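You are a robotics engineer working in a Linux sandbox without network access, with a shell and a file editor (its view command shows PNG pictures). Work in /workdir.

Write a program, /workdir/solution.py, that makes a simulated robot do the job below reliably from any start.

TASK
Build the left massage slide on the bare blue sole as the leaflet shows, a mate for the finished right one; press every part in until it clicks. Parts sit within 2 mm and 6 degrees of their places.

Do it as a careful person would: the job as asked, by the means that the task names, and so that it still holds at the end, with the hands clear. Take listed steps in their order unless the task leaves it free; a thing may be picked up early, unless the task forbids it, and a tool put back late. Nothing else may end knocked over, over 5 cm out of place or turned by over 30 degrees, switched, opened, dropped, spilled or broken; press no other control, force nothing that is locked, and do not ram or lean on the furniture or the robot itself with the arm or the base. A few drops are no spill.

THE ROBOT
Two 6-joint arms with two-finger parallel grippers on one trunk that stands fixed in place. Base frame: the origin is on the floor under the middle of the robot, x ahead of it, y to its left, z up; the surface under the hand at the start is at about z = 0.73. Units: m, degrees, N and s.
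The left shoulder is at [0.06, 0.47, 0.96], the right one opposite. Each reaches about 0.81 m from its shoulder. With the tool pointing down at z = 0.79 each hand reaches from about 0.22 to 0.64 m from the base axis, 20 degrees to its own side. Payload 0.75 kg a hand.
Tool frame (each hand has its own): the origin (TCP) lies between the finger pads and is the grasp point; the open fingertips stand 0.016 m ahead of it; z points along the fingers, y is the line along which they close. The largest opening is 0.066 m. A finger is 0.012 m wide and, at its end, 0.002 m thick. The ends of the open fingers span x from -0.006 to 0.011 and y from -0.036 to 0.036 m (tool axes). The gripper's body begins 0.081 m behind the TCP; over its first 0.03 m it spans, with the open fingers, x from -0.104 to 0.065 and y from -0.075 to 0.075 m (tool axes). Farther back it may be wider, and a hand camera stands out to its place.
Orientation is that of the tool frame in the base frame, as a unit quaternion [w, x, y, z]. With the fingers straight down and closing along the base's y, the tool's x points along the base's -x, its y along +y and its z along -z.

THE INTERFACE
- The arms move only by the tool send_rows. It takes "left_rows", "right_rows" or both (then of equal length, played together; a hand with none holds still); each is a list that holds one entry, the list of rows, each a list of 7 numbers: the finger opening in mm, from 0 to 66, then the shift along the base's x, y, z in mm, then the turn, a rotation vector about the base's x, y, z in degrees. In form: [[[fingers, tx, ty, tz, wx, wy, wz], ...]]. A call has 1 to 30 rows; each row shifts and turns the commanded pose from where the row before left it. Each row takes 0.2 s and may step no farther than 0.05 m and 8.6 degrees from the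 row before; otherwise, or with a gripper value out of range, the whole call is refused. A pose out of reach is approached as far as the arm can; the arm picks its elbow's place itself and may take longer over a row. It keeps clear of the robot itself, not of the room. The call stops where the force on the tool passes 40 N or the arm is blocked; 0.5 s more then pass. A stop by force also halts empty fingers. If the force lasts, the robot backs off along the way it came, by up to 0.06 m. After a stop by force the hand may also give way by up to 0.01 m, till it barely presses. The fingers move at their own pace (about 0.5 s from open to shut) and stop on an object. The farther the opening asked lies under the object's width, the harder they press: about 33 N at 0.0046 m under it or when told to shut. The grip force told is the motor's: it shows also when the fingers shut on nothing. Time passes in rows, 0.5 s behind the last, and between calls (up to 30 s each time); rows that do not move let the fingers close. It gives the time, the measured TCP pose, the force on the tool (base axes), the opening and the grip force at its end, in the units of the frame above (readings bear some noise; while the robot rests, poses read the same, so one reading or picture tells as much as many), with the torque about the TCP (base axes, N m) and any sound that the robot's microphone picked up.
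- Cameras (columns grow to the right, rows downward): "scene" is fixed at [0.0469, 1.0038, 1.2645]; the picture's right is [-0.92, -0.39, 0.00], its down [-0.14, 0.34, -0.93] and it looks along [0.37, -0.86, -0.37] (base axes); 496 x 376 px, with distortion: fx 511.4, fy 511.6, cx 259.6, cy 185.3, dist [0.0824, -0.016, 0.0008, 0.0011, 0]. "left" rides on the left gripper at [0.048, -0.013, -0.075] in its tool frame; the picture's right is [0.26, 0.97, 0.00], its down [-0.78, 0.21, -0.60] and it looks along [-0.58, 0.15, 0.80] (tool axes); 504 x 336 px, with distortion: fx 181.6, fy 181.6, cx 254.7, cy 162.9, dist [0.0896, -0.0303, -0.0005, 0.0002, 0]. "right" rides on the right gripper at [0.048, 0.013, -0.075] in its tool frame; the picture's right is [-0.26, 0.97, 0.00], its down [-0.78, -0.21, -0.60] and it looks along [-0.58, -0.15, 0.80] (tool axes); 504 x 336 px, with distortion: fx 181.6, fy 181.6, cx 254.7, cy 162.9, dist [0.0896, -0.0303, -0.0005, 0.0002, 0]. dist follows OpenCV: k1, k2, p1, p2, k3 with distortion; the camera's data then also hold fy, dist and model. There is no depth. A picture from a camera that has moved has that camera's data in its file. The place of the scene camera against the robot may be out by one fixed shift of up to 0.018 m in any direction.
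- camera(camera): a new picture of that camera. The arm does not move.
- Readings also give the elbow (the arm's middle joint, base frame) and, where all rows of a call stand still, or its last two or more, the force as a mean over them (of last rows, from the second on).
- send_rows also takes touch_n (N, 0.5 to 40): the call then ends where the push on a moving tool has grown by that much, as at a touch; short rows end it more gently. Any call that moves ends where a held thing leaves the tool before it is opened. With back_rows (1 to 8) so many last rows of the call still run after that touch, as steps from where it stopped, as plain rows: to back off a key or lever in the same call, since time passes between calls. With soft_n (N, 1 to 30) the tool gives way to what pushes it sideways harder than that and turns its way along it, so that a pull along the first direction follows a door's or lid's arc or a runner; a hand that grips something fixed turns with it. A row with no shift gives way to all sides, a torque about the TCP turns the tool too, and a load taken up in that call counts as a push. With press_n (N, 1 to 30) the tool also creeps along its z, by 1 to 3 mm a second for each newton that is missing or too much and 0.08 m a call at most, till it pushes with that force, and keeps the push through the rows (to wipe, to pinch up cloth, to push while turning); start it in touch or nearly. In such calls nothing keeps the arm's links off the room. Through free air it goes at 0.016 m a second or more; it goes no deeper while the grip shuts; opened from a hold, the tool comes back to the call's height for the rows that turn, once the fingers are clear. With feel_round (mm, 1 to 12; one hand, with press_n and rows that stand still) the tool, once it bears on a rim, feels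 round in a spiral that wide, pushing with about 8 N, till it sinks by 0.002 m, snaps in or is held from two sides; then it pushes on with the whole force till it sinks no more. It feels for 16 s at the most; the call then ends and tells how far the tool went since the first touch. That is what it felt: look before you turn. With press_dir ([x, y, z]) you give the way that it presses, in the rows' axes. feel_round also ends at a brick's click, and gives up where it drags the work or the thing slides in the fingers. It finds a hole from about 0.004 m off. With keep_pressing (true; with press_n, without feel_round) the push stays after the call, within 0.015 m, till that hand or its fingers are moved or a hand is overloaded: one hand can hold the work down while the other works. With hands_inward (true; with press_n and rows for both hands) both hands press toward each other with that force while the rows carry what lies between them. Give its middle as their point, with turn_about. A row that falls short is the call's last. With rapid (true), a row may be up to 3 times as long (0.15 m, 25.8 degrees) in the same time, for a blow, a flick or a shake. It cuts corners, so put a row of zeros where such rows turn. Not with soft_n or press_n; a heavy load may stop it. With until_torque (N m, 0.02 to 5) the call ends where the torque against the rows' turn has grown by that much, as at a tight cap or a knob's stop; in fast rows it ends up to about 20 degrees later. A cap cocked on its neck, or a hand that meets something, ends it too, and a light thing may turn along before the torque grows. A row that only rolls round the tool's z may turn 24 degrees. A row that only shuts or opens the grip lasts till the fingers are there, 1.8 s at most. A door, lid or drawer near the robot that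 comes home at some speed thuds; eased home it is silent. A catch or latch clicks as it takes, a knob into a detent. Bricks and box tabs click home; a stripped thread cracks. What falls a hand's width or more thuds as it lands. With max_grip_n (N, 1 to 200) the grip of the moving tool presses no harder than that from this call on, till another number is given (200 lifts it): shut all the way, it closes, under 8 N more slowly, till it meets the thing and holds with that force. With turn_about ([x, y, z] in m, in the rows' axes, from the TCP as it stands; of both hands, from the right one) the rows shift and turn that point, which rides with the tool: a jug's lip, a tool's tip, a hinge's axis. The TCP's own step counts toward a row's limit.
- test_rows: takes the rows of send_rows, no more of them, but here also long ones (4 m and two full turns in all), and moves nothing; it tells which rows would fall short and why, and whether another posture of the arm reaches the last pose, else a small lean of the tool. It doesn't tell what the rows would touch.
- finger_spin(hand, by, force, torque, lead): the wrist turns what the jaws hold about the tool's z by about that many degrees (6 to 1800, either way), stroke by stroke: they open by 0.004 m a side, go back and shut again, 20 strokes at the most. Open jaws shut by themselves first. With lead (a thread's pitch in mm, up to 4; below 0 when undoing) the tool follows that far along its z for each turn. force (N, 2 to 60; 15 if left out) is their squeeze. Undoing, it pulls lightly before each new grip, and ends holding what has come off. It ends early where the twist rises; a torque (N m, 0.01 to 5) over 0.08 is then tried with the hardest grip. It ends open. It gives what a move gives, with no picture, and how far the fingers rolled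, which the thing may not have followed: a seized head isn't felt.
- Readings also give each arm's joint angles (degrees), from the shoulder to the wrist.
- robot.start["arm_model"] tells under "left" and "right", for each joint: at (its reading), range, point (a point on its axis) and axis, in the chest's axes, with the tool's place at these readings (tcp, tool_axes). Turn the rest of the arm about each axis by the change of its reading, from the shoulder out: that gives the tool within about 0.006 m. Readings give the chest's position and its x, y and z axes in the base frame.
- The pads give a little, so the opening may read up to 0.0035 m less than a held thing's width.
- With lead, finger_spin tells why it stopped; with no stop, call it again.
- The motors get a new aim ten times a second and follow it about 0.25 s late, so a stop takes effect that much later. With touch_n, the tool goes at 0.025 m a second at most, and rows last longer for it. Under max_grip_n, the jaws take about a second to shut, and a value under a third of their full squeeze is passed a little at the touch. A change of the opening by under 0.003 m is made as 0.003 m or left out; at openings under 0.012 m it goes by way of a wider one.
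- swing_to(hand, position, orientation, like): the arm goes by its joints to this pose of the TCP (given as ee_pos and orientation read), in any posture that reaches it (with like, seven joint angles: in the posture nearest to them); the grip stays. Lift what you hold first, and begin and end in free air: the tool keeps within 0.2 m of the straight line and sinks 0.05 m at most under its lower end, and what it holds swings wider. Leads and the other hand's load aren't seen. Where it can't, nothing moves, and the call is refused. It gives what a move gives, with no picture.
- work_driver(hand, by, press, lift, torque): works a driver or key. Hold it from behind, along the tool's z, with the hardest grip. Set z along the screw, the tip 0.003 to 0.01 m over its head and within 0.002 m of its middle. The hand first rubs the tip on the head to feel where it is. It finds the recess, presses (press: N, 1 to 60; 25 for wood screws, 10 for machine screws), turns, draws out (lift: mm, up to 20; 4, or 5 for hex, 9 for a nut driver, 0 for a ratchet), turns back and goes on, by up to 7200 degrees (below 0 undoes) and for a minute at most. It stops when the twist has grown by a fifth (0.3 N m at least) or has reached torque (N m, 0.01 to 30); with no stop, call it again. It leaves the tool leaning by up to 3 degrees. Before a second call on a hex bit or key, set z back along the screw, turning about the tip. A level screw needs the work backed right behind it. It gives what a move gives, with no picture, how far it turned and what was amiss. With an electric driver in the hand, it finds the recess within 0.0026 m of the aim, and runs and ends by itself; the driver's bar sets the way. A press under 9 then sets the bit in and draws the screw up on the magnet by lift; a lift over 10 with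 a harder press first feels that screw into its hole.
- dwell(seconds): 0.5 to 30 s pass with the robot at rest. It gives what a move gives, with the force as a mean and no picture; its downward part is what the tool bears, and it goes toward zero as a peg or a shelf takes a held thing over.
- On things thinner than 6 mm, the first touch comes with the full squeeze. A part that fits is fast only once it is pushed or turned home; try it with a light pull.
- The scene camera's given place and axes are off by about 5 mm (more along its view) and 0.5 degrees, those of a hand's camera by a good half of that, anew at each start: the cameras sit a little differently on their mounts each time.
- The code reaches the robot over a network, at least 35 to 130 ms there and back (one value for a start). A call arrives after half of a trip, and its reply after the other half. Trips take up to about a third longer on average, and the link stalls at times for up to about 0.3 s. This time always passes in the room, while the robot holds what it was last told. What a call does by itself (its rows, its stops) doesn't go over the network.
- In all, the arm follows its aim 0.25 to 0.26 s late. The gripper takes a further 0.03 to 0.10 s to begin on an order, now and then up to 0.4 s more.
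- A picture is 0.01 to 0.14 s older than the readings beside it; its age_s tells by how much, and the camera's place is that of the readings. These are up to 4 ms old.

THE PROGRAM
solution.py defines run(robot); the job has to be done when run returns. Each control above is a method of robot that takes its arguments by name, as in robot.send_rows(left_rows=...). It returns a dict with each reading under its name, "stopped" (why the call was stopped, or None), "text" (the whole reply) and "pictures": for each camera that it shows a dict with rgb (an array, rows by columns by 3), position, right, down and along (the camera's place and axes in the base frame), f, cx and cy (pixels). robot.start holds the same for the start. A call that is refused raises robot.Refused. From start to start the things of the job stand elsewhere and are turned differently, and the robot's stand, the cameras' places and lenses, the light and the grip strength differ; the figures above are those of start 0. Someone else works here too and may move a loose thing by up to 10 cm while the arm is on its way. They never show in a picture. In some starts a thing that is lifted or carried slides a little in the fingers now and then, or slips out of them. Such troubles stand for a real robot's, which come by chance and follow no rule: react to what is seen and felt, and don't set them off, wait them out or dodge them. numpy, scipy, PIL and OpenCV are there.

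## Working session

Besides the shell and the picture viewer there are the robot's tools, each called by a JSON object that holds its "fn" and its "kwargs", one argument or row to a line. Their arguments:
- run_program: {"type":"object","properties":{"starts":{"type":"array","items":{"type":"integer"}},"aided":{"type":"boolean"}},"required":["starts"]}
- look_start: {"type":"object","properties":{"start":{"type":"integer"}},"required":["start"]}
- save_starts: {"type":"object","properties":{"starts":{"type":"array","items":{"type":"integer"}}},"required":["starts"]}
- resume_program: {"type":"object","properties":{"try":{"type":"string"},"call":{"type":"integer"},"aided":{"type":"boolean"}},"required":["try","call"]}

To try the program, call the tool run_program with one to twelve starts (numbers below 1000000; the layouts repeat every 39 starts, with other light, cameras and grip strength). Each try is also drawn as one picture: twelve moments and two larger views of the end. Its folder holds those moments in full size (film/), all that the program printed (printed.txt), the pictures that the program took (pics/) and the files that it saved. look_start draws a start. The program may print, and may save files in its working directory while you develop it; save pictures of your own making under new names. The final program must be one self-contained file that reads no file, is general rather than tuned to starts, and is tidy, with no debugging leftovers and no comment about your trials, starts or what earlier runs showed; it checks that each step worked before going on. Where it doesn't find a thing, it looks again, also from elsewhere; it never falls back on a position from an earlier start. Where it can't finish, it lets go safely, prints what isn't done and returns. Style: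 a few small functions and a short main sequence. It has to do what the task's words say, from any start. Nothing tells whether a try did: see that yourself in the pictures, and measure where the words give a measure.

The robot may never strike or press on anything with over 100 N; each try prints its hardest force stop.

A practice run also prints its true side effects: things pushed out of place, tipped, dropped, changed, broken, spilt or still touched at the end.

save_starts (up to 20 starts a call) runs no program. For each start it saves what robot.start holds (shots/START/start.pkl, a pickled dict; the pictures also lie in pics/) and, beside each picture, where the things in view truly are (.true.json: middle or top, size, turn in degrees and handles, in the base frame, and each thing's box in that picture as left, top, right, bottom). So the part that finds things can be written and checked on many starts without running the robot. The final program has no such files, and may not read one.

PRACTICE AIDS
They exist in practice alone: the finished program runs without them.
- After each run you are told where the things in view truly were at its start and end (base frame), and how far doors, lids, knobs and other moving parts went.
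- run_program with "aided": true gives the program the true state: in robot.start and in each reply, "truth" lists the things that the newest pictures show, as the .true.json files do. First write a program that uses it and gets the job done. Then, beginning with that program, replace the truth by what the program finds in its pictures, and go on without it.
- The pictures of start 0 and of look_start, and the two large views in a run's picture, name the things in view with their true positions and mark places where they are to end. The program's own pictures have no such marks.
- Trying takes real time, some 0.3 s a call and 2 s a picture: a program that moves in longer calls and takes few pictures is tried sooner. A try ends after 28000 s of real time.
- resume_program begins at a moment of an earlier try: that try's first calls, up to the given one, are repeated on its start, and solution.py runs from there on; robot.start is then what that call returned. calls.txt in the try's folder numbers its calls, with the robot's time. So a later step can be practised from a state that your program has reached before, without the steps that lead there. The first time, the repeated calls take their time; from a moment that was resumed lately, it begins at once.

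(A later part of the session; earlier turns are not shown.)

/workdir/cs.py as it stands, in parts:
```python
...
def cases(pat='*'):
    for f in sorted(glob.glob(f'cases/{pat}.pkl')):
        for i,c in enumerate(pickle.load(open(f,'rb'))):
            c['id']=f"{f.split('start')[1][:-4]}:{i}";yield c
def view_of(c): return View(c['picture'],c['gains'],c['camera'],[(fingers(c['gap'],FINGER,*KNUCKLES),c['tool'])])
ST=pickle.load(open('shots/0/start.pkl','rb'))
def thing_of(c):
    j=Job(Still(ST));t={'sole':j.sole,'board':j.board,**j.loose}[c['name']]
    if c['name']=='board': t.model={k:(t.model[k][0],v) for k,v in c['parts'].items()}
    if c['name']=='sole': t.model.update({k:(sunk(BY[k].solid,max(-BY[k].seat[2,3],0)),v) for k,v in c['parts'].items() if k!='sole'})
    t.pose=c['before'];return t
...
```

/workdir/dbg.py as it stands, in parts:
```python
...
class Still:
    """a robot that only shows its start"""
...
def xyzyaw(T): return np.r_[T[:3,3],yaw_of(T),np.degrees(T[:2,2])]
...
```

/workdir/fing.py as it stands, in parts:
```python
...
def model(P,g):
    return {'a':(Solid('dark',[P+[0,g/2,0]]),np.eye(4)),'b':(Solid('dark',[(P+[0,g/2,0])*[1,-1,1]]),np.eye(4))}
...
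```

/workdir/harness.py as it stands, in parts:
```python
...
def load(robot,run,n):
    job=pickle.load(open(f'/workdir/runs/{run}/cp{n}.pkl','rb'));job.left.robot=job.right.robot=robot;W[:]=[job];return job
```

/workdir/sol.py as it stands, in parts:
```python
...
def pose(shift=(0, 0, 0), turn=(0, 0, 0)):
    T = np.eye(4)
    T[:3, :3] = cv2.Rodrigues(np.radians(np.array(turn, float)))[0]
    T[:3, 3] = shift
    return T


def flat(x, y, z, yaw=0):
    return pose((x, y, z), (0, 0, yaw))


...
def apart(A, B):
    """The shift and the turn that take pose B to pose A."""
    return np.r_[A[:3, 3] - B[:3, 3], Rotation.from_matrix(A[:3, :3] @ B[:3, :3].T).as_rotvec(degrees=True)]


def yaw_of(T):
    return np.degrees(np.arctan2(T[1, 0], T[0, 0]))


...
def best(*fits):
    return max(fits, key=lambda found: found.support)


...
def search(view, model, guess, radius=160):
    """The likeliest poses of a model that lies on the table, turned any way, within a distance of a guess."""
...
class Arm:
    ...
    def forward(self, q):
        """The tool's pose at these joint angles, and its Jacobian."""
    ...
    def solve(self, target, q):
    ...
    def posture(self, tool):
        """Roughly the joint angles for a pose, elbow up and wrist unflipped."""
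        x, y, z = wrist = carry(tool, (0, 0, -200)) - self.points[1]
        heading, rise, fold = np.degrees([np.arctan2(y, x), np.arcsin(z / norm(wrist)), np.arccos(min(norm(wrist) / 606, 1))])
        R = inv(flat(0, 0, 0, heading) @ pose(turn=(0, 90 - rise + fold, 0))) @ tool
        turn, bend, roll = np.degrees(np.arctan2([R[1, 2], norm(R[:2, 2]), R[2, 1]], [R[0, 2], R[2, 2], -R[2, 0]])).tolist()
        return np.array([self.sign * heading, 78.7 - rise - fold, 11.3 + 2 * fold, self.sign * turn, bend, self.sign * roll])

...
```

View /workdir/v/m.png

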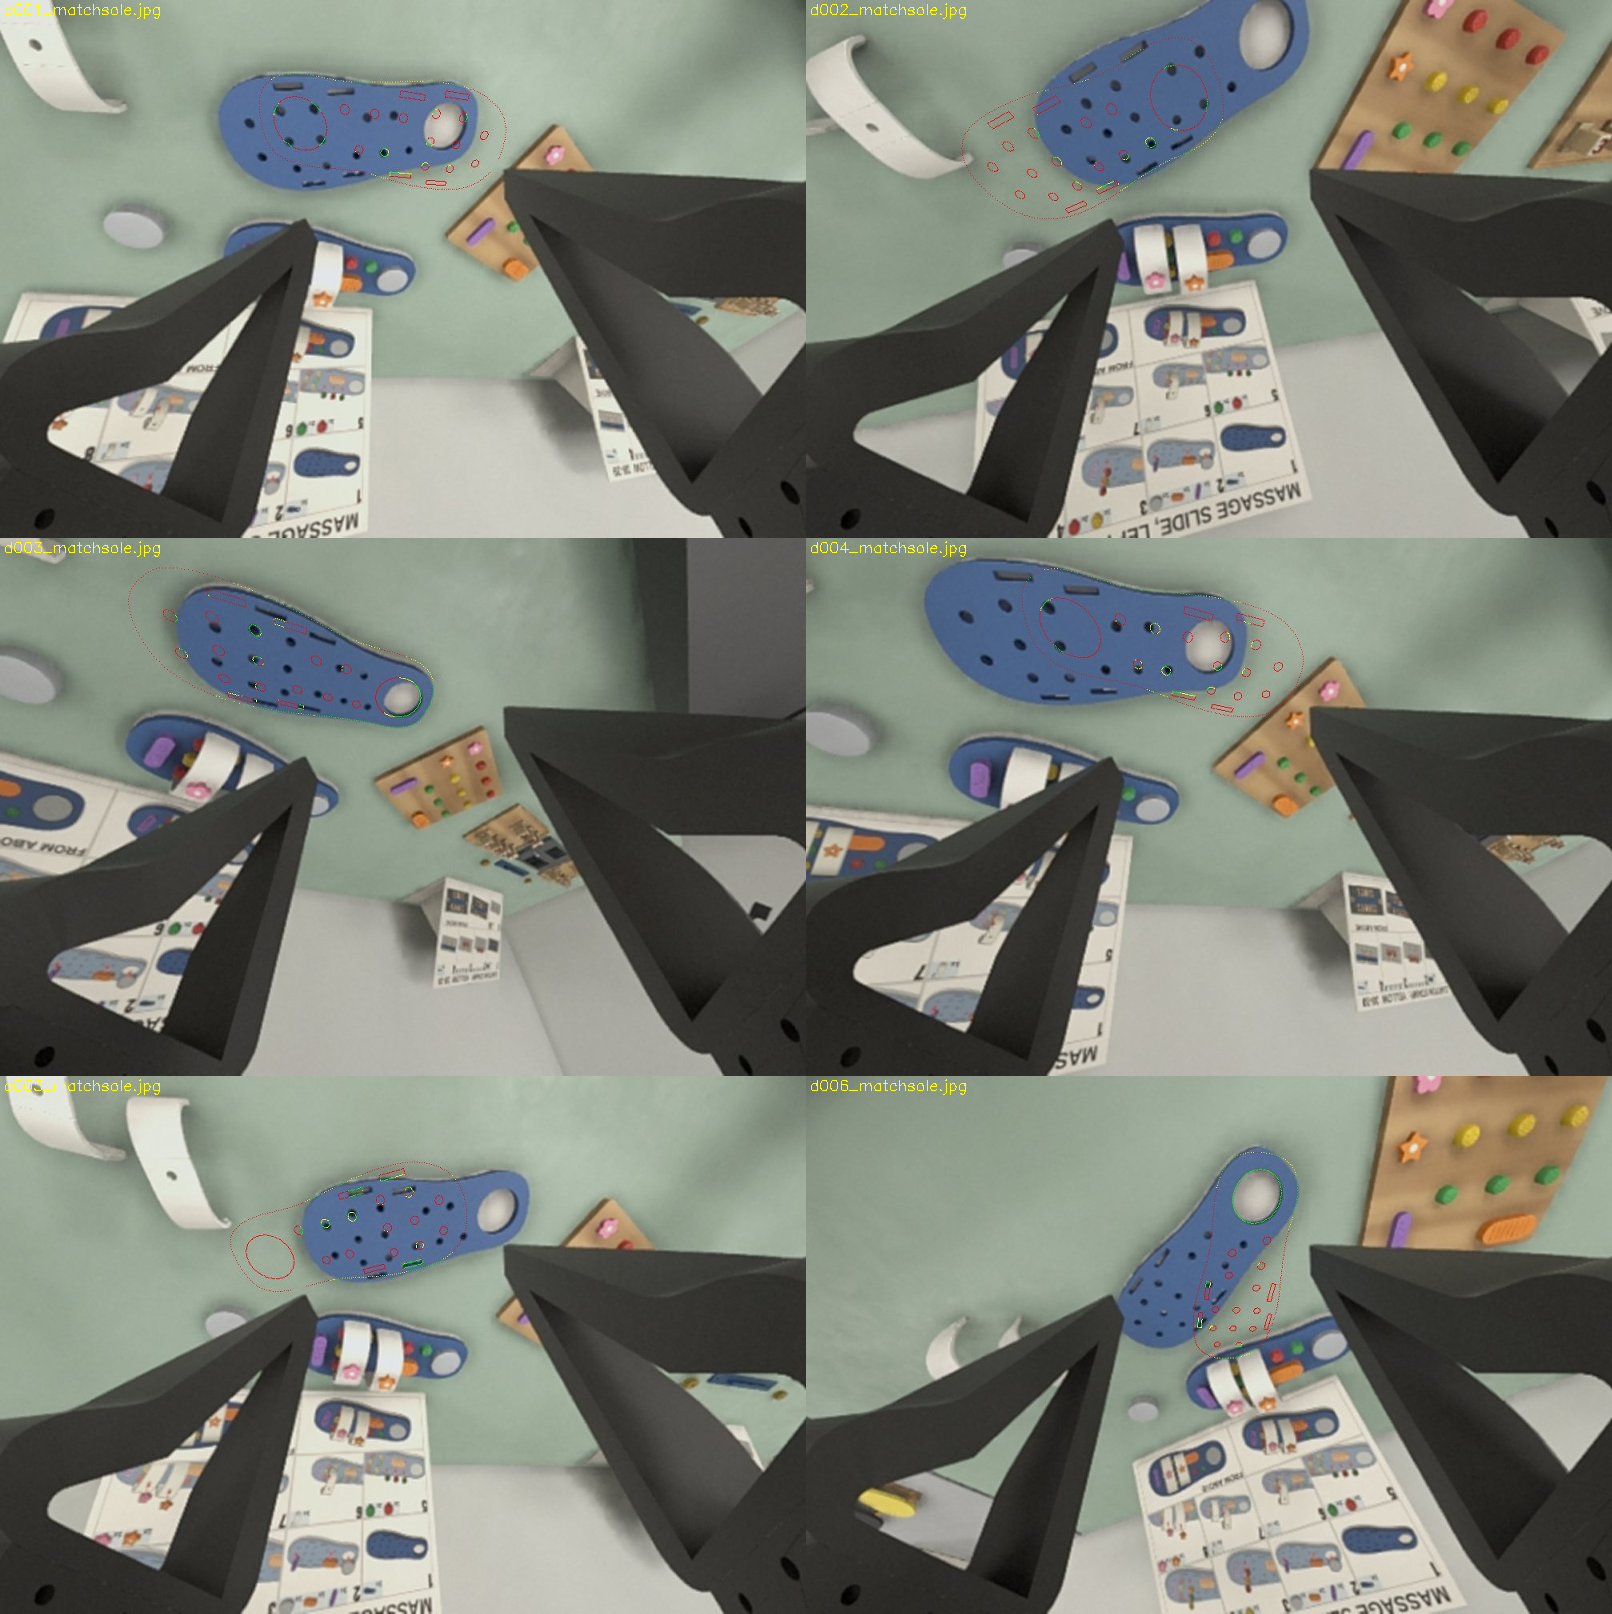

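```bash
cd /workdir && cat collect.py cs.py rec.py | head -120
```

```text
"""replays a logged try through the version of sol that made it and keeps every observation"""
import sys,pickle,importlib,copy,numpy as np,glob,os
S=importlib.import_module(sys.argv[1])
class Replay:
    class Refused(Exception): pass
    def __init__(s,L): s.L=[e for e in L if e[0]!='note'];s.i=1;s.start=L[0][2]
    def __getattr__(s,name):
        def call(**kw):
            n,k,r=s.L[s.i];assert n==name,(n,name,s.i);s.i+=1;return r
        return call
C=[];last=[None];ctx=['']
look=S.Arm.look
def lk(a,*p):
    v=look(a,*p);last[0]=dict(picture=v.lens,gains=a.gains,camera=v.camera,gap=a.gap,tool=a.tool.copy(),side=a.side);return v
S.Arm.look=lk
ob=S.observe
def observe(arm,thing):
    c=dict(kind='observe',name=thing.name,parts={k:v[1] for k,v in thing.model.items()},before=thing.pose,part=arm.part and arm.part.name,way=arm.way and tuple(arm.way),gripped=arm.gripped,ctx=ctx[0],ok=False)
    try: ob(arm,thing);c['ok']=True
    finally: c.update(last[0],after=thing.pose,held=arm.held);C.append(c);S.DEBUG.clear()
S.observe=observe
mt=S.match
def match(view,thing,g,radius,turn):
    r=mt(view,thing,g,radius,turn)
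    if radius>50: C.append(dict(last[0],kind='find',name=thing.name,parts={k:v[1] for k,v in thing.model.items()},before=thing.pose,after=r[0],sup=S.support(r[1]),part=None,ctx=ctx[0],ok=S.support(r[1])>.72))
    return r
S.match=match
mo=S.Job.mount
def mount(j,p): ctx[0]=p.name;mo(j,p)
S.Job.mount=mount
S.print=lambda *a:None
os.makedirs('cases',exist_ok=True)
for run in sys.argv[2:]:
    C.clear()
    try: S.run(Replay(pickle.load(open(f'{run}/log.pkl','rb'))))
    except (AssertionError,IndexError) as e: print('diverged',e)
    pickle.dump(C,open(f'cases/{os.path.basename(run)}.pkl','wb'));print(run,len(C),flush=True)
from dbg import *
import glob,types
BY={p.name:p for p in PARTS}
def cases(pat='*'):
    for f in sorted(glob.glob(f'cases/{pat}.pkl')):
        for i,c in enumerate(pickle.load(open(f,'rb'))):
            c['id']=f"{f.split('start')[1][:-4]}:{i}";yield c
def view_of(c): return View(c['picture'],c['gains'],c['camera'],[(fingers(c['gap'],FINGER,*KNUCKLES),c['tool'])])
ST=pickle.load(open('shots/0/start.pkl','rb'))
def thing_of(c):
    j=Job(Still(ST));t={'sole':j.sole,'board':j.board,**j.loose}[c['name']]
    if c['name']=='board': t.model={k:(t.model[k][0],v) for k,v in c['parts'].items()}
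    if c['name']=='sole': t.model.update({k:(sunk(BY[k].solid,max(-BY[k].seat[2,3],0)),v) for k,v in c['parts'].items() if k!='sole'})
    t.pose=c['before'];return t
def arm_of(c,view):
    return types.SimpleNamespace(tool=c['tool'],part=c['part'] and BY[c['part']],way=c.get('way') and Way(*c['way']),gripped=c.get('gripped'),held=c.get('held'),look=lambda:view)
import pickle,time
class Rec:
    """development wrapper: logs every call"""
    def __init__(s,robot): s.r=robot;s.spent={};s.start=robot.start;s.Refused=robot.Refused;s.log=[('start',{},robot.start)]
    def __getattr__(s,name):
        f=getattr(s.r,name)
        def call(**kw):
            t=time.time();r=f(**kw);s.spent[name]=s.spent.get(name,0)+time.time()-t;s.log.append((name,kw,r));return r
        return call
    def note(s,*a): s.log.append(('note',a,None))
    def save(s): pickle.dump(s.log,open('log.pkl','wb'))
```

```bash
cd /workdir && cat > collect.py <<'E'
"""replays a logged try through the version of sol that made it and keeps every observation"""
import sys,pickle,importlib,copy,numpy as np,glob,os
S=importlib.import_module(sys.argv[1])
class Replay:
    class Refused(Exception): pass
    def __init__(s,L): s.L=[e for e in L if e[0]!='note'];s.i=1;s.start=L[0][2]
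    def __getattr__(s,name):
        def call(**kw):
            n,k,r=s.L[s.i];assert n==name,(n,name,s.i);s.i+=1;return r
        return call
C=[];last=[None];ctx=['']
look=S.Arm.look
def lk(a,*p):
    v=look(a,*p);last[0]=dict(picture=v.lens,gains=a.gains,camera=v.camera,gap=a.gap,tool=a.tool.copy(),side=a.side,call=a.robot.i);return v
S.Arm.look=lk
ob=S.observe
def observe(arm,thing,wanted=None):
    c=dict(kind='observe',name=thing.name,parts={k:v[1] for k,v in thing.model.items()},before=thing.pose,part=arm.part and arm.part.name,way=arm.way and tuple(arm.way),gripped=arm.gripped,ctx=ctx[0],ok=False,wanted=wanted and wanted.name)
    try: ob(arm,thing,wanted);c['ok']=True
    finally: c.update(last[0],after=thing.pose,held=arm.held);C.append(c);S.DEBUG.clear()
S.observe=observe
mt=S.match
def match(view,thing):
    r=mt(view,thing)
    C.append(dict(last[0],kind='find',name=thing.name,parts={k:v[1] for k,v in thing.model.items()},before=thing.pose,after=r[1],sup=r[0],part=None,ctx=ctx[0],ok=r[0]>.72));S.DEBUG.clear()
    return r
S.match=match
mo=S.Job.mount
def mount(j,p): ctx[0]=p.name;mo(j,p)
S.Job.mount=mount
S.print=lambda *a:None
os.makedirs('cases',exist_ok=True)
for run in sys.argv[2:]:
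    C.clear();ctx[0]=''
    try: S.run(Replay(pickle.load(open(f'{run}/log.pkl','rb'))))
    except (AssertionError,IndexError) as e: print('diverged',e)
    pickle.dump(C,open(f'cases/{os.path.basename(run)}.pkl','wb'));print(run,len(C),flush=True)
E
export OMP_NUM_THREADS=1; (timeout 550 python collect.py sol_v4 runs/028_start140 runs/028_start128 runs/028_start134 runs/028_start123 runs/028_start126 runs/028_start132 & timeout 550 python collect.py sol_v4 runs/028_start133 runs/028_start135 runs/028_start138 runs/028_start141 runs/028_start142 runs/028_start143; wait); ls cases; du -sh cases runs; df -h . | tail -1
```

```text
runs/028_start140 48
runs/028_start133 143
runs/028_start135 137
runs/028_start128 147
runs/028_start138 141
runs/028_start134 158
runs/028_start123 137
runs/028_start141 137
runs/028_start142 137
runs/028_start126 137
runs/028_start143 140
runs/028_start132 140
027_start100.pkl
027_start114.pkl
027_start78.pkl
027_start81.pkl
027_start86.pkl
027_start90.pkl
027_start97.pkl
027_start98.pkl
028_start123.pkl
028_start126.pkl
028_start128.pkl
028_start132.pkl
028_start133.pkl
028_start134.pkl
028_start135.pkl
028_start138.pkl
028_start140.pkl
028_start141.pkl
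028_start142.pkl
028_start143.pkl
1.4G	cases
4.0G	runs
/dev/vda        252G  7.0G   75G   9% /
```

```bash
cd /workdir && cat > q1.py <<'E'
from cs import *
for c in list(cases('028_start140'))[:6]:
    v=view_of(c);t=thing_of(c)
    print(c['id'])
    for guess in search(v,t.model,flat(*t.pose[:2,3],0)@t.stances[0]):
        s,T=fit(v,guess,t.model,(15,15,10,5,5,10),14)
        s2,T2=fit(v,T,t.model,(15,15,10,5,5,10),14)
        print('   ',xyzyaw(guess)[:4],round(s,2),xyzyaw(T),round(s2,2),xyzyaw(T2))
print('true sole', 466,-125,-155+180)
for c in cases('02*'):
    if c['kind']=='find' and c['ok']: print(c['id'],c['name'],c['side'],round(c['sup'],2),xyzyaw(c['after'])[[2,4,5]])
E
python q1.py
```

```text
140:0
    [ 495. -179.  750.   30.] 0.98 [ 489.73 -168.29  741.74   27.03   -4.5     9.63] 0.98 [ 489.73 -168.25  741.68   26.99   -4.52    9.74]
    [ 488. -172.  750. -160.] 0.2 [ 491.31 -171.51  744.51 -155.28    3.09   13.74] 0.2 [ 491.23 -171.38  744.63 -155.48    3.43   14.07]
    [ 516. -214.  750.   30.] 0.1 [ 516.12 -221.13  758.2    30.43    1.95   -1.25] 0.1 [ 517.32 -220.67  760.5    32.13    5.41   -1.02]
    [ 481. -151.  750.   30.] 0.98 [ 489.72 -168.28  741.76   27.02   -4.52    9.63] 0.98 [ 489.73 -168.26  741.69   27.     -4.52    9.73]
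    [ 474. -137.  750. -160.] 0.13 [ 478.72 -139.78  739.01 -163.56   -3.38    6.47] 0.17 [ 479.86 -139.77  734.16 -164.83   -4.16   12.1 ]
    [ 537. -249.  750. -150.] 0.11 [ 524.75 -246.64  754.57 -150.67   -6.15    0.48] 0.14 [ 523.3  -246.15  758.75 -151.47  -10.22   -2.42]
140:1
    [ 502. -179.  750.   30.] 0.99 [ 490.02 -163.59  745.37   26.72   -5.16    9.06] 0.99 [ 490.02 -163.56  745.29   26.71   -5.21    9.14]
    [ 516. -207.  750.   30.] 0.16 [ 515.07 -197.14  747.98   34.77   12.32   -9.93] 0.16 [ 514.28 -196.93  752.89   35.52   14.6    -9.81]
    [ 481. -151.  750.   30.] 0.99 [ 490.02 -163.58  745.37   26.72   -5.16    9.08] 0.99 [ 490.02 -163.56  745.29   26.71   -5.21    9.14]
    [ 502. -179.  750. -160.] 0.11 [ 495.06 -163.42  752.29 -159.98   -5.17    8.17] 0.12 [ 493.67 -163.49  750.27 -159.06   -7.41    9.23]
    [ 537. -249.  750. -150.] 0.07 [ 534.27 -251.41  746.21 -151.26   -5.13   -2.74] 0.08 [ 530.57 -253.59  747.74 -153.44  -11.9    -7.35]
    [ 530. -249.  750.   30.] 0.09 [ 528.17 -241.12  771.26   26.1    -5.51   -1.97] 0.08 [ 525.6  -242.01  773.04   24.58  -11.77   -1.8 ]
140:2
    [ 481. -172.  750.   30.] 0.99 [ 483.15 -165.95  734.57   28.2    -4.1     9.7 ] 0.98 [ 483.17 -165.92  734.51   28.17   -4.13    9.76]
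    [ 481. -172.  750. -160.] 0.19 [ 484.02 -170.1   737.49 -153.41    0.31   12.18] 0.17 [ 482.93 -170.26  737.44 -154.41    0.36   12.53]
    [ 467. -144.  750. -160.] 0.19 [ 471.19 -138.45  730.98 -164.08   -4.41   12.7 ] 0.16 [ 475.8  -143.03  712.14 -164.82   -5.81   20.67]
    [ 516. -228.  750.   40.] 0.14 [ 502.37 -225.17  751.73   27.82    2.76    0.08] 0.14 [ 500.09 -224.42  750.25   24.99   -2.      0.89]
    [ 523. -235.  750. -150.] 0.16 [ 525.21 -241.53  747.07 -151.13   -1.55    7.08] 0.16 [ 525.06 -241.61  747.56 -151.87   -1.89    8.5 ]
    [ 502. -200.  750.   40.] 0.24 [ 478.77 -191.58  770.93   33.22    5.63    6.12] 0.68 [ 482.29 -167.52  737.98   28.09   -3.05   10.1 ]
140:3
    [ 495. -158.  750.   30.] 0.99 [ 493.58 -158.91  751.29   27.47   -5.47    8.86] 0.99 [ 493.59 -158.89  751.22   27.46   -5.51    8.91]
    [ 495. -158.  750. -160.] 0.12 [ 488.53 -158.27  750.03 -159.55   -5.25   15.83] 0.14 [ 486.45 -155.93  752.6  -158.56   -9.11   17.72]
    [ 474. -116.  750. -160.] 0.12 [ 473.91 -106.75  742.11 -162.61    6.43    4.29] 0.15 [ 472.11 -104.46  743.47 -164.65    9.2     9.19]
    [ 481. -130.  750.   30.] 0.99 [ 493.58 -158.9   751.28   27.47   -5.48    8.87] 0.99 [ 493.59 -158.89  751.22   27.46   -5.51    8.92]
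    [ 544. -242.  750. -150.] 0.09 [ 537.93 -248.39  747.52 -152.33   -8.31   -3.66] 0.12 [ 538.39 -248.2   741.01 -154.62  -12.51   -1.71]
    [ 523. -207.  750.   30.] 0.15 [ 512.46 -207.95  762.87   28.91   -6.24  -15.35] 0.15 [ 506.   -201.84  772.02   30.7    -1.8   -25.43]
140:4
    [ 488. -186.  750.   30.] 0.98 [ 484.76 -174.75  732.79   26.41   -3.4    10.3 ] 0.98 [ 484.74 -174.7   732.75   26.36   -3.41   10.46]
    [ 488. -179.  750. -160.] 0.15 [ 486.12 -178.03  746.27 -156.77   -6.93    1.09] 0.15 [ 485.74 -178.12  743.13 -155.14  -10.93    1.45]
    [ 516. -235.  750.   30.] 0.11 [ 513.29 -228.96  744.3    30.84    3.39   -3.55] 0.11 [ 514.04 -229.19  745.11   31.83    5.54   -3.88]
    [ 474. -151.  750. -160.] 0.09 [ 476.85 -172.55  759.6  -158.88    0.31   -2.68] 0.15 [ 485.38 -177.89  748.07 -156.93   -6.76    1.  ]
    [ 474. -158.  750.   30.] 0.98 [ 484.75 -174.74  732.79   26.41   -3.41   10.32] 0.98 [ 484.74 -174.7   732.76   26.36   -3.41   10.46]
    [ 523. -242.  750. -150.] 0.17 [ 517.71 -249.55  751.53 -147.18   -5.54    3.36] 0.13 [ 520.34 -252.64  752.12 -153.2    -7.36    5.  ]
140:5
    [ 509. -151.  750.   30.] 0.98 [ 502.51 -153.96  765.41   26.69   -6.4     8.47] 0.98 [ 502.51 -153.95  765.38   26.67   -6.43    8.52]
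    [ 509. -151.  750. -160.] 0.19 [ 506.98 -156.27  763.98 -153.99   -1.18   12.58] 0.19 [ 508.31 -155.42  763.22 -152.68   -1.79   12.6 ]
    [ 495. -123.  750.   30.] 0.98 [ 502.5  -153.95  765.42   26.69   -6.4     8.47] 0.98 [ 502.51 -153.95  765.38   26.67   -6.43    8.52]
    [ 495. -123.  750. -160.] 0.16 [ 493.1  -126.27  757.93 -164.5    -7.31    8.69] 0.14 [ 486.37 -124.78  781.72 -167.54   -5.08   22.62]
    [ 537. -123.  750.   60.] 0.23 [ 543.15 -117.93  756.95   60.18   -4.39    7.3 ] 0.24 [ 542.85 -118.26  757.35   59.75   -4.06    8.38]
    [ 523. -193.  750. -160.] 0.19 [ 529.25 -198.29  759.06 -149.5    -2.55   -7.83] 0.14 [ 529.85 -203.9   763.95 -148.3    -2.16  -13.1 ]
true sole 466 -125 25
100:0 sole right 0.99 [751.53  -1.87  -0.34]
100:1 tall strap right 0.91 [733.65  -0.36   1.57]
100:2 low strap right 0.86 [731.83   0.06   3.94]
100:3 heel cushion right 0.95 [735.22  -8.58  -0.97]
100:21 board left 0.95 [740.85   1.35   1.13]
114:0 sole right 0.99 [745.55  -1.62   2.15]
114:1 tall strap right 0.91 [723.9    1.36   2.84]
114:2 low strap right 0.79 [727.24   6.59   1.38]
114:3 heel cushion right 0.9 [733.89  -0.44   0.74]
114:21 board left 0.86 [742.68  -1.16   2.07]
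78:0 sole right 0.98 [745.13  -2.34   2.87]
78:1 tall strap right 0.85 [722.47   1.31   5.37]
78:2 low strap right 0.88 [726.94  -0.47   7.62]
78:3 heel cushion right 0.81 [736.81  -1.42   2.89]
78:21 board left 0.96 [743.47  -1.45   1.37]
81:0 sole right 0.99 [746.79   2.62  -1.79]
81:1 tall strap right 0.89 [750.01  -0.34  -3.29]
81:2 low strap right 0.84 [757.38   2.41  -0.07]
81:3 heel cushion right 0.9 [733.53  -2.09  -3.69]
81:21 board left 0.93 [741.29  -1.53  -3.02]
86:0 sole right 0.97 [748.37   2.19  -2.05]
86:1 tall strap right 0.86 [747.51  -0.29  -2.12]
86:2 low strap right 0.84 [754.7    1.3   -0.04]
86:4 heel cushion right 0.97 [732.4   -0.26   1.03]
86:22 board left 0.95 [742.52   0.69  -0.62]
90:0 sole right 0.94 [744.71   2.13  -0.56]
90:1 tall strap right 0.83 [748.86  -0.69  -1.61]
90:3 low strap right 0.81 [743.08   1.21  -0.9 ]
90:4 heel cushion right 0.76 [728.96  -1.    -0.64]
90:22 board left 0.97 [734.37   3.34   2.78]
90:28 sole left 0.84 [745.17   3.74   1.16]
97:0 sole right 0.98 [750.    -2.69  -0.34]
97:1 tall strap right 0.83 [731.45  -2.09   3.77]
97:2 low strap right 0.74 [733.    -3.14   4.2 ]
97:3 heel cushion right 0.85 [738.6   -1.31  -0.98]
97:21 board left 0.94 [740.92  -0.45  -3.22]
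97:133 board left 0.94 [738.31  -0.08  -3.57]
97:136 board left 0.84 [739.23   0.04  -3.46]
98:0 sole right 0.99 [756.45  -0.3   -3.99]
98:1 tall strap right 0.83 [755.16  -0.94   0.29]
98:2 low strap right 0.76 [741.91  -0.25  -2.04]
98:3 heel cushion right 0.88 [739.55   0.35  -1.98]
98:21 board left 0.94 [741.65  -0.04  -0.52]
123:0 sole right 0.98 [752.04  -1.17  -2.47]
123:1 tall strap right 0.91 [742.42  -0.88   0.69]
123:2 low strap right 0.82 [746.43  -0.39   2.45]
123:3 heel cushion right 0.89 [725.61   2.16   2.16]
123:21 board left 0.92 [739.56  -0.5   -3.55]
126:0 sole right 0.97 [749.1   -3.63   2.07]
126:1 tall strap right 0.93 [724.34  -0.12   4.83]
126:2 low strap right 0.78 [713.07  -0.82   6.73]
126:3 heel cushion right 0.85 [736.12  -2.38   1.9 ]
126:21 board left 0.92 [742.16  -0.68  -2.01]
128:0 sole right 0.99 [749.75  -2.01   1.03]
128:3 tall strap right 0.9 [732.29   1.83   2.15]
128:4 low strap right 0.9 [729.45  -0.25   3.11]
128:5 heel cushion right 0.9 [734.86  -7.97   0.03]
128:23 board left 0.94 [743.51   2.31   1.34]
128:42 sole left 0.85 [745.45   2.24   0.89]
132:0 sole right 0.99 [749.04  -0.67   0.24]
132:1 tall strap right 0.87 [734.64   0.48   1.36]
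132:2 low strap right 0.83 [737.66   1.29   2.97]
132:3 heel cushion right 0.77 [734.65  -1.97  -0.37]
132:21 board left 0.9 [743.86   2.82   0.85]
133:0 sole right 0.99 [747.46  -1.4    0.89]
133:1 tall strap right 0.94 [734.9   -0.32   0.52]
133:2 low strap right 0.95 [734.55   0.83   0.83]
133:3 heel cushion right 0.97 [735.58  -6.29   0.14]
133:21 board left 0.91 [737.61   1.47  -3.01]
134:0 sole right 0.99 [748.18  -2.86   0.91]
134:1 tall strap right 0.84 [733.65  -2.66   3.23]
134:2 low strap right 0.93 [730.9   -1.3    1.75]
134:3 heel cushion right 0.77 [730.07   5.42   1.11]
134:21 board left 0.94 [742.27  -1.31   3.19]
134:110 low strap right 0.82 [739.79  -1.41   2.71]
135:0 sole right 0.99 [746.64   1.94   0.25]
135:1 tall strap right 0.93 [745.76   0.46  -1.75]
135:2 low strap right 0.87 [746.38  -0.05  -0.62]
135:3 heel cushion right 0.84 [734.34  -1.16   0.06]
135:21 board left 0.92 [742.17  -1.93  -0.41]
138:0 sole right 0.99 [746.72   1.2    0.06]
138:2 tall strap right 0.88 [736.93   0.88  -2.35]
138:3 low strap right 0.85 [747.9    2.62   0.09]
138:4 heel cushion right 0.84 [731.72  -0.67   0.25]
138:22 board left 0.91 [740.98  -1.24  -2.35]
141:0 sole right 0.99 [747.27   0.54   1.24]
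141:1 tall strap right 0.82 [734.49  -0.18  -2.74]
141:2 low strap right 0.86 [741.96   1.7    2.26]
141:3 heel cushion right 0.86 [726.69  -8.28  -2.32]
141:21 board left 0.85 [741.8   -0.8   -1.42]
142:0 sole right 0.99 [745.78   1.18   1.47]
142:1 tall strap right 0.93 [738.54   2.04  -0.44]
142:2 low strap right 0.84 [738.79   1.56   2.14]
142:3 heel cushion right 0.94 [729.82  -2.21  -1.31]
142:21 board left 0.97 [741.8    0.18   1.89]
143:0 sole right 0.99 [747.97   2.4   -0.91]
143:1 tall strap right 0.93 [744.84   0.8   -3.69]
143:2 low strap right 0.84 [752.68   2.04  -2.21]
143:3 heel cushion right 0.94 [730.04   0.06  -1.24]
143:21 board left 0.89 [741.44  -0.15  -1.66]
```

```bash
cd /workdir && cat > q2.py <<'E'
from cs import *
from scipy.optimize import least_squares
import os
for f in sorted(glob.glob('cases/02*.pkl')):
    C=pickle.load(open(f,'rb'));run=os.path.basename(f)[:-4]
    st=pickle.load(open(f'runs/{run}/log.pkl','rb'))[0][2] if 0 else ST
    for side in 'left','right':
        a=Arm(Still(st),side)
        D=[c for c in C if c['side']==side and c['ok'] and c['name'] in('sole','board')]
        if len(D)<5: continue
        qs=[a.solve(c['tool'],a.posture(c['tool'])) for c in D]
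        n=np.array([c['after'][:3,2] for c in D])
        def res(d): return np.r_[np.degrees([(a.forward(q+d)[0][:3,:3]@c['tool'][:3,:3].T@c['after'][:3,2])[:2] for q,c in zip(qs,D)]).ravel(),d*0.3]
        r=least_squares(res,np.zeros(6),loss='soft_l1');e=r.fun[:-6].reshape(-1,2)
        t=np.degrees(n[:,:2])
        B=[c for c in D if c['name']=='board']
        p=np.array([c['after'][:3,3] for c in B]) if B else np.zeros((1,3))
        print(run,side,len(D),'mean tilt',t.mean(0),'sd',t.std(0),'| joint model',r.x,'res',e.std(0),'| board sd',p.std(0))
E
python q2.py
```

```text
027_start100 left 92 mean tilt [1.65 0.21] sd [0.34 0.49] | joint model [ 0.02 -0.   -0.   -1.85 -0.98  1.16] res [0.2  0.25] | board sd [1.75 2.37 1.66]
027_start100 right 30 mean tilt [-1.85 -0.93] sd [0.27 0.28] | joint model [-0.01  0.85  0.85  0.93  0.22 -0.43] res [0.26 0.19] | board sd [0. 0. 0.]
027_start114 left 98 mean tilt [-0.14  2.46] sd [0.85 0.57] | joint model [ 0.02  0.05  0.05 -1.3   1.78 -2.64] res [0.16 0.27] | board sd [4.18 2.87 2.24]
027_start114 right 30 mean tilt [-1.71  1.69] sd [0.27 0.34] | joint model [-0.    0.65  0.65  2.7  -1.57 -0.71] res [0.17 0.29] | board sd [0. 0. 0.]
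027_start78 left 95 mean tilt [-0.74  1.3 ] sd [0.43 0.36] | joint model [ 0.01 -0.18 -0.18 -0.43  1.85 -0.59] res [0.19 0.32] | board sd [1.87 1.62 1.15]
027_start78 right 30 mean tilt [-2.79  1.89] sd [0.42 0.4 ] | joint model [-0.    0.49  0.49  3.87 -0.7  -1.5 ] res [0.15 0.25] | board sd [0. 0. 0.]
027_start81 left 98 mean tilt [-1.79 -2.64] sd [0.75 0.42] | joint model [ 0.   -0.23 -0.23  3.25 -0.24  1.62] res [0.25 0.32] | board sd [6.39 3.17 5.02]
027_start81 right 30 mean tilt [ 2.82 -1.52] sd [0.48 0.59] | joint model [ 0.    0.31  0.31 -3.46 -1.61  1.48] res [0.28 0.37] | board sd [0. 0. 0.]
027_start86 left 110 mean tilt [ 0.92 -0.23] sd [0.77 0.59] | joint model [ 0.03  0.06  0.06  0.09 -1.07 -3.21] res [0.2 0.3] | board sd [2.7  3.23 1.05]
027_start86 right 30 mean tilt [ 2.2  -2.28] sd [0.3 0.6] | joint model [-0.    0.52  0.52 -3.04 -0.93 -1.86] res [0.22 0.25] | board sd [0. 0. 0.]
027_start90 left 129 mean tilt [4.02 1.71] sd [0.7  1.45] | joint model [ 0.15 -0.39 -0.39 -4.03 -1.15 -2.35] res [0.21 0.4 ] | board sd [5.65 6.06 4.82]
027_start90 right 35 mean tilt [ 2.3  -0.48] sd [0.33 0.4 ] | joint model [-0.01  0.03  0.03 -2.2  -1.34  0.59] res [0.3  0.31] | board sd [0. 0. 0.]
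027_start97 left 110 mean tilt [-0.83 -2.89] sd [0.9  0.53] | joint model [ 0.1  -0.19 -0.19  2.85 -1.17  0.69] res [0.26 0.38] | board sd [10.97  3.63  5.03]
027_start97 right 30 mean tilt [-2.42 -0.45] sd [0.37 0.42] | joint model [-0.    0.84  0.84  1.45  0.23  1.51] res [0.23 0.33] | board sd [0. 0. 0.]
027_start98 left 101 mean tilt [-1.28 -1.71] sd [1.15 1.05] | joint model [-0.03 -0.11 -0.11  0.36 -0.24  6.71] res [0.21 0.24] | board sd [6.15 6.   2.57]
027_start98 right 30 mean tilt [ 0.4  -3.87] sd [1.02 0.5 ] | joint model [ 0.01  1.44  1.44 -3.87 -0.33  3.35] res [0.33 0.3 ] | board sd [0. 0. 0.]
028_start123 left 92 mean tilt [-0.9  -3.49] sd [0.94 0.69] | joint model [ 0.03 -0.1  -0.1   3.15 -1.92  1.73] res [0.22 0.27] | board sd [6.67 3.66 4.97]
028_start123 right 30 mean tilt [-0.05 -2.93] sd [0.41 0.35] | joint model [ 0.02  1.18  1.18 -1.98 -0.14 -0.87] res [0.29 0.31] | board sd [0. 0. 0.]
028_start126 left 92 mean tilt [-0.83 -1.86] sd [0.62 0.37] | joint model [ 0.    0.04  0.04  2.1  -0.95  1.07] res [0.16 0.18] | board sd [3.82 1.91 2.95]
028_start126 right 30 mean tilt [-3.93  1.04] sd [0.36 0.4 ] | joint model [-0.01  0.34  0.34  3.89  1.    0.84] res [0.22 0.18] | board sd [0. 0. 0.]
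028_start128 left 95 mean tilt [2.24 0.54] sd [0.4  0.64] | joint model [ 0.04 -0.25 -0.25 -2.28 -0.78 -0.68] res [0.18 0.29] | board sd [3.44 3.34 3.11]
028_start128 right 30 mean tilt [-1.78 -0.02] sd [0.34 0.51] | joint model [-0.02  1.73  1.73  1.7  -2.3  -1.64] res [0.26 0.38] | board sd [0. 0. 0.]
028_start132 left 95 mean tilt [ 2.05 -0.91] sd [0.85 1.32] | joint model [ 0.02 -0.05 -0.05 -2.17 -1.79  4.41] res [0.19 0.24] | board sd [3.73 4.22 2.95]
028_start132 right 30 mean tilt [-0.55  0.01] sd [0.27 0.31] | joint model [-0.    0.37  0.37  0.53 -0.38 -0.48] res [0.27 0.29] | board sd [0. 0. 0.]
028_start133 left 98 mean tilt [ 0.89 -3.6 ] sd [0.86 1.11] | joint model [ 0.15 -0.11 -0.11  1.76 -3.36  1.55] res [0.19 0.4 ] | board sd [5.43 4.43 3.56]
028_start133 right 30 mean tilt [-1.01  0.61] sd [0.26 0.33] | joint model [-0.01  0.8   0.8   1.26 -1.44  0.2 ] res [0.24 0.31] | board sd [0. 0. 0.]
028_start134 left 110 mean tilt [0.59 3.25] sd [1.1  0.85] | joint model [ 0.12 -0.08 -0.08 -2.26  1.98 -4.1 ] res [0.22 0.39] | board sd [6.42 4.71 4.65]
028_start134 right 30 mean tilt [-2.54  0.07] sd [0.69 0.51] | joint model [0.02 0.7  0.7  1.59 0.21 2.99] res [0.27 0.38] | board sd [0. 0. 0.]
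028_start135 left 92 mean tilt [-1.57  0.03] sd [0.21 0.63] | joint model [ 0.02 -0.2  -0.2   1.2   1.74 -0.27] res [0.16 0.27] | board sd [1.94 2.14 1.73]
028_start135 right 30 mean tilt [1.76 0.28] sd [0.3  0.35] | joint model [-0.01 -0.13 -0.13 -1.28 -1.2   1.15] res [0.25 0.27] | board sd [0. 0. 0.]
028_start138 left 95 mean tilt [-1.5 -2. ] sd [0.56 0.33] | joint model [ 0.01  0.1   0.1   2.6  -0.78  1.27] res [0.25 0.25] | board sd [4.76 3.14 2.95]
028_start138 right 30 mean tilt [ 1.52 -0.19] sd [0.28 0.48] | joint model [-0.    0.29  0.29 -1.05 -1.46 -1.63] res [0.19 0.29] | board sd [0. 0. 0.]
028_start141 left 92 mean tilt [-0.74 -0.68] sd [0.31 0.32] | joint model [ 0.04  0.15  0.15  1.21 -0.34  0.29] res [0.18 0.27] | board sd [2.6  2.48 1.95]
028_start141 right 30 mean tilt [0.53 1.1 ] sd [0.24 0.38] | joint model [-0.01  0.03  0.03  0.45 -1.25 -0.34] res [0.18 0.33] | board sd [0. 0. 0.]
028_start142 left 92 mean tilt [0.57 1.34] sd [0.37 0.53] | joint model [ 0.02 -1.17 -1.17 -1.37  2.91 -0.29] res [0.17 0.37] | board sd [1.61 1.81 1.76]
028_start142 right 30 mean tilt [1.02 1.3 ] sd [0.44 0.44] | joint model [-0.01  0.26  0.26  0.36 -2.14 -1.29] res [0.24 0.29] | board sd [0. 0. 0.]
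028_start143 left 95 mean tilt [-0.42 -1.42] sd [0.35 0.3 ] | joint model [ 0.04 -0.26 -0.26  1.42 -0.28  0.36] res [0.2  0.27] | board sd [2.9  2.08 2.06]
028_start143 right 30 mean tilt [ 2.45 -0.71] sd [0.19 0.4 ] | joint model [-0.01 -0.09 -0.09 -2.35 -0.94 -1.08] res [0.18 0.26] | board sd [0. 0. 0.]
```

```bash
cd /workdir && cat > q3.py <<'E'
from cs import *
from scipy.optimize import least_squares
import os
for f in sorted(glob.glob('cases/028*.pkl')):
    C=pickle.load(open(f,'rb'));run=os.path.basename(f)[:-4]
    side='left' if '140' not in f else 'right'
    a=Arm(Still(ST),side)
    D=[c for c in C if c['side']==side and c['ok'] and c['name'] in('board',)][:45]
    if '140' in f:
        D=C[:6]
        for c in D:
            v=view_of(c);t=thing_of(c)
            c['after']=best(*[fit(v,g,t.model,(15,15,10,5,5,10),14) for g in search(v,t.model,flat(*t.pose[:2,3],0)@t.stances[0])]).pose
    qs=[a.solve(c['tool'],a.posture(c['tool'])) for c in D]
    for H in 1,2:
        def res(x):
            d=x[:6];out=[]
            for q,c in zip(qs,D):
                T=a.forward(q+d)[0]
                if H==2: T[:3,3]=c['tool'][:3,3]
                e=apart(T@inv(c['tool'])@c['after'],flat(*x[6:10]));out.append(e*[1,1,1,3,3,3])
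            return np.r_[np.ravel(out),d*0.3]
        T=D[0]['after']
        r=least_squares(res,np.r_[np.zeros(6),T[:3,3],yaw_of(T)],loss='soft_l1');e=r.fun[:-6].reshape(-1,6)
        print(run,H,r.x,'res',e.std(0)/[1,1,1,3,3,3])
E
python q3.py
```

```text
028_start123 1 [  1.21   0.03  -0.16   3.11  -1.8    1.47 524.48 187.41 741.77   0.81] res [1.38 0.63 0.5  0.16 0.15 0.61]
028_start123 2 [ -0.29  -0.07  -0.07   3.25  -1.84   1.64 525.65 206.51 738.99   2.54] res [3.2  1.45 1.63 0.16 0.15 0.61]
028_start126 1 [ -0.04   0.08   0.12   2.09  -0.89   0.57 497.67 227.39 740.71  13.86] res [0.77 0.6  0.22 0.15 0.12 0.25]
028_start126 2 [  0.23   0.17   0.17   2.2   -1.11   0.81 496.32 232.31 740.32  13.92] res [1.75 0.86 1.11 0.13 0.11 0.23]
028_start128 1 [  0.03  -0.27   0.4   -2.42  -1.36  -0.68 483.33 192.69 743.53   5.53] res [0.88 0.88 0.28 0.09 0.14 0.21]
028_start128 2 [  1.08  -0.01  -0.01  -2.54  -1.14  -0.44 477.56 191.62 741.13   4.68] res [1.09 1.69 1.95 0.09 0.1  0.22]
028_start132 1 [ -0.32  -0.05   0.21  -2.38  -2.01   4.11 454.07 220.45 742.4  -20.61] res [1.16 1.   0.22 0.09 0.14 0.29]
028_start132 2 [  1.79   0.04   0.04  -2.39  -1.85   4.58 445.18 218.93 741.67 -22.3 ] res [1.67 3.28 2.6  0.08 0.09 0.3 ]
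028_start133 1 [ -0.29   0.05  -0.18   1.63  -3.24   1.3  511.14 191.65 741.01  10.43] res [0.84 0.58 0.4  0.12 0.11 0.23]
028_start133 2 [ -1.37  -0.01  -0.01   1.77  -3.34   1.39 500.9  197.72 739.33  11.69] res [2.75 3.86 1.66 0.13 0.11 0.22]
028_start134 1 [ -0.08   0.31   0.14  -2.63   1.5   -4.04 519.17 223.42 738.72  -0.35] res [0.35 0.56 0.31 0.09 0.14 0.31]
028_start134 2 [  0.4    0.34   0.34  -2.69   1.28  -3.9  520.05 213.71 742.13  -0.76] res [2.27 0.92 2.29 0.09 0.15 0.31]
028_start135 1 [ -0.18  -0.31   0.52   1.24   1.38  -0.98 461.16 192.5  742.74   3.  ] res [1.35 0.39 0.24 0.08 0.13 0.27]
028_start135 2 [  0.83   0.15   0.15   1.35   1.18  -0.51 467.64 191.39 741.93   2.52] res [1.29 1.66 1.16 0.13 0.09 0.26]
028_start138 1 [ -5.07  -0.18   0.72   2.56  -0.79   0.37 496.8  234.62 739.48 -18.1 ] res [1.82 0.82 0.41 0.14 0.14 0.39]
028_start138 2 [  0.34   0.4    0.4    2.76  -1.13   0.63 477.58 201.74 739.66 -23.1 ] res [1.19 0.73 1.08 0.16 0.14 0.37]
028_start140 1 [ -0.02  -0.47  -0.32  10.48  -1.82  -1.45 451.57 -91.91 749.71  27.58] res [0.31 0.22 0.28 0.21 0.22 0.09]
028_start140 2 [  -5.58   -1.03   -1.03   10.88   -0.13   -3.77  470.53 -125.27  740.71   24.52] res [0.87 0.81 2.86 0.22 0.37 0.15]
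028_start141 1 [  0.01  -0.46   1.11   1.4   -0.69   0.29 404.9  207.21 740.94   4.27] res [0.54 0.27 0.31 0.13 0.08 0.11]
028_start141 2 [ -0.53   0.37   0.37   1.42  -0.74   0.09 408.92 208.17 740.99   4.65] res [0.7  0.75 0.86 0.13 0.07 0.1 ]
028_start142 1 [ -0.01   0.25  -0.62  -1.94   1.14   0.52 512.49 234.93 742.93 -27.49] res [0.62 0.5  0.28 0.16 0.16 0.27]
028_start142 2 [  0.51  -0.34  -0.34  -1.97   1.5    0.8  509.87 230.29 741.66 -27.69] res [1.26 0.79 1.12 0.16 0.14 0.27]
028_start143 1 [  0.14  -0.56   0.82   1.62  -0.91   0.03 458.5  187.44 743.26 -18.27] res [1.37 0.46 0.33 0.14 0.12 0.65]
028_start143 2 [ -0.4    0.16   0.16   1.71  -1.01   0.13 460.62 191.38 740.96 -17.57] res [1.22 0.54 0.75 0.15 0.12 0.64]
```

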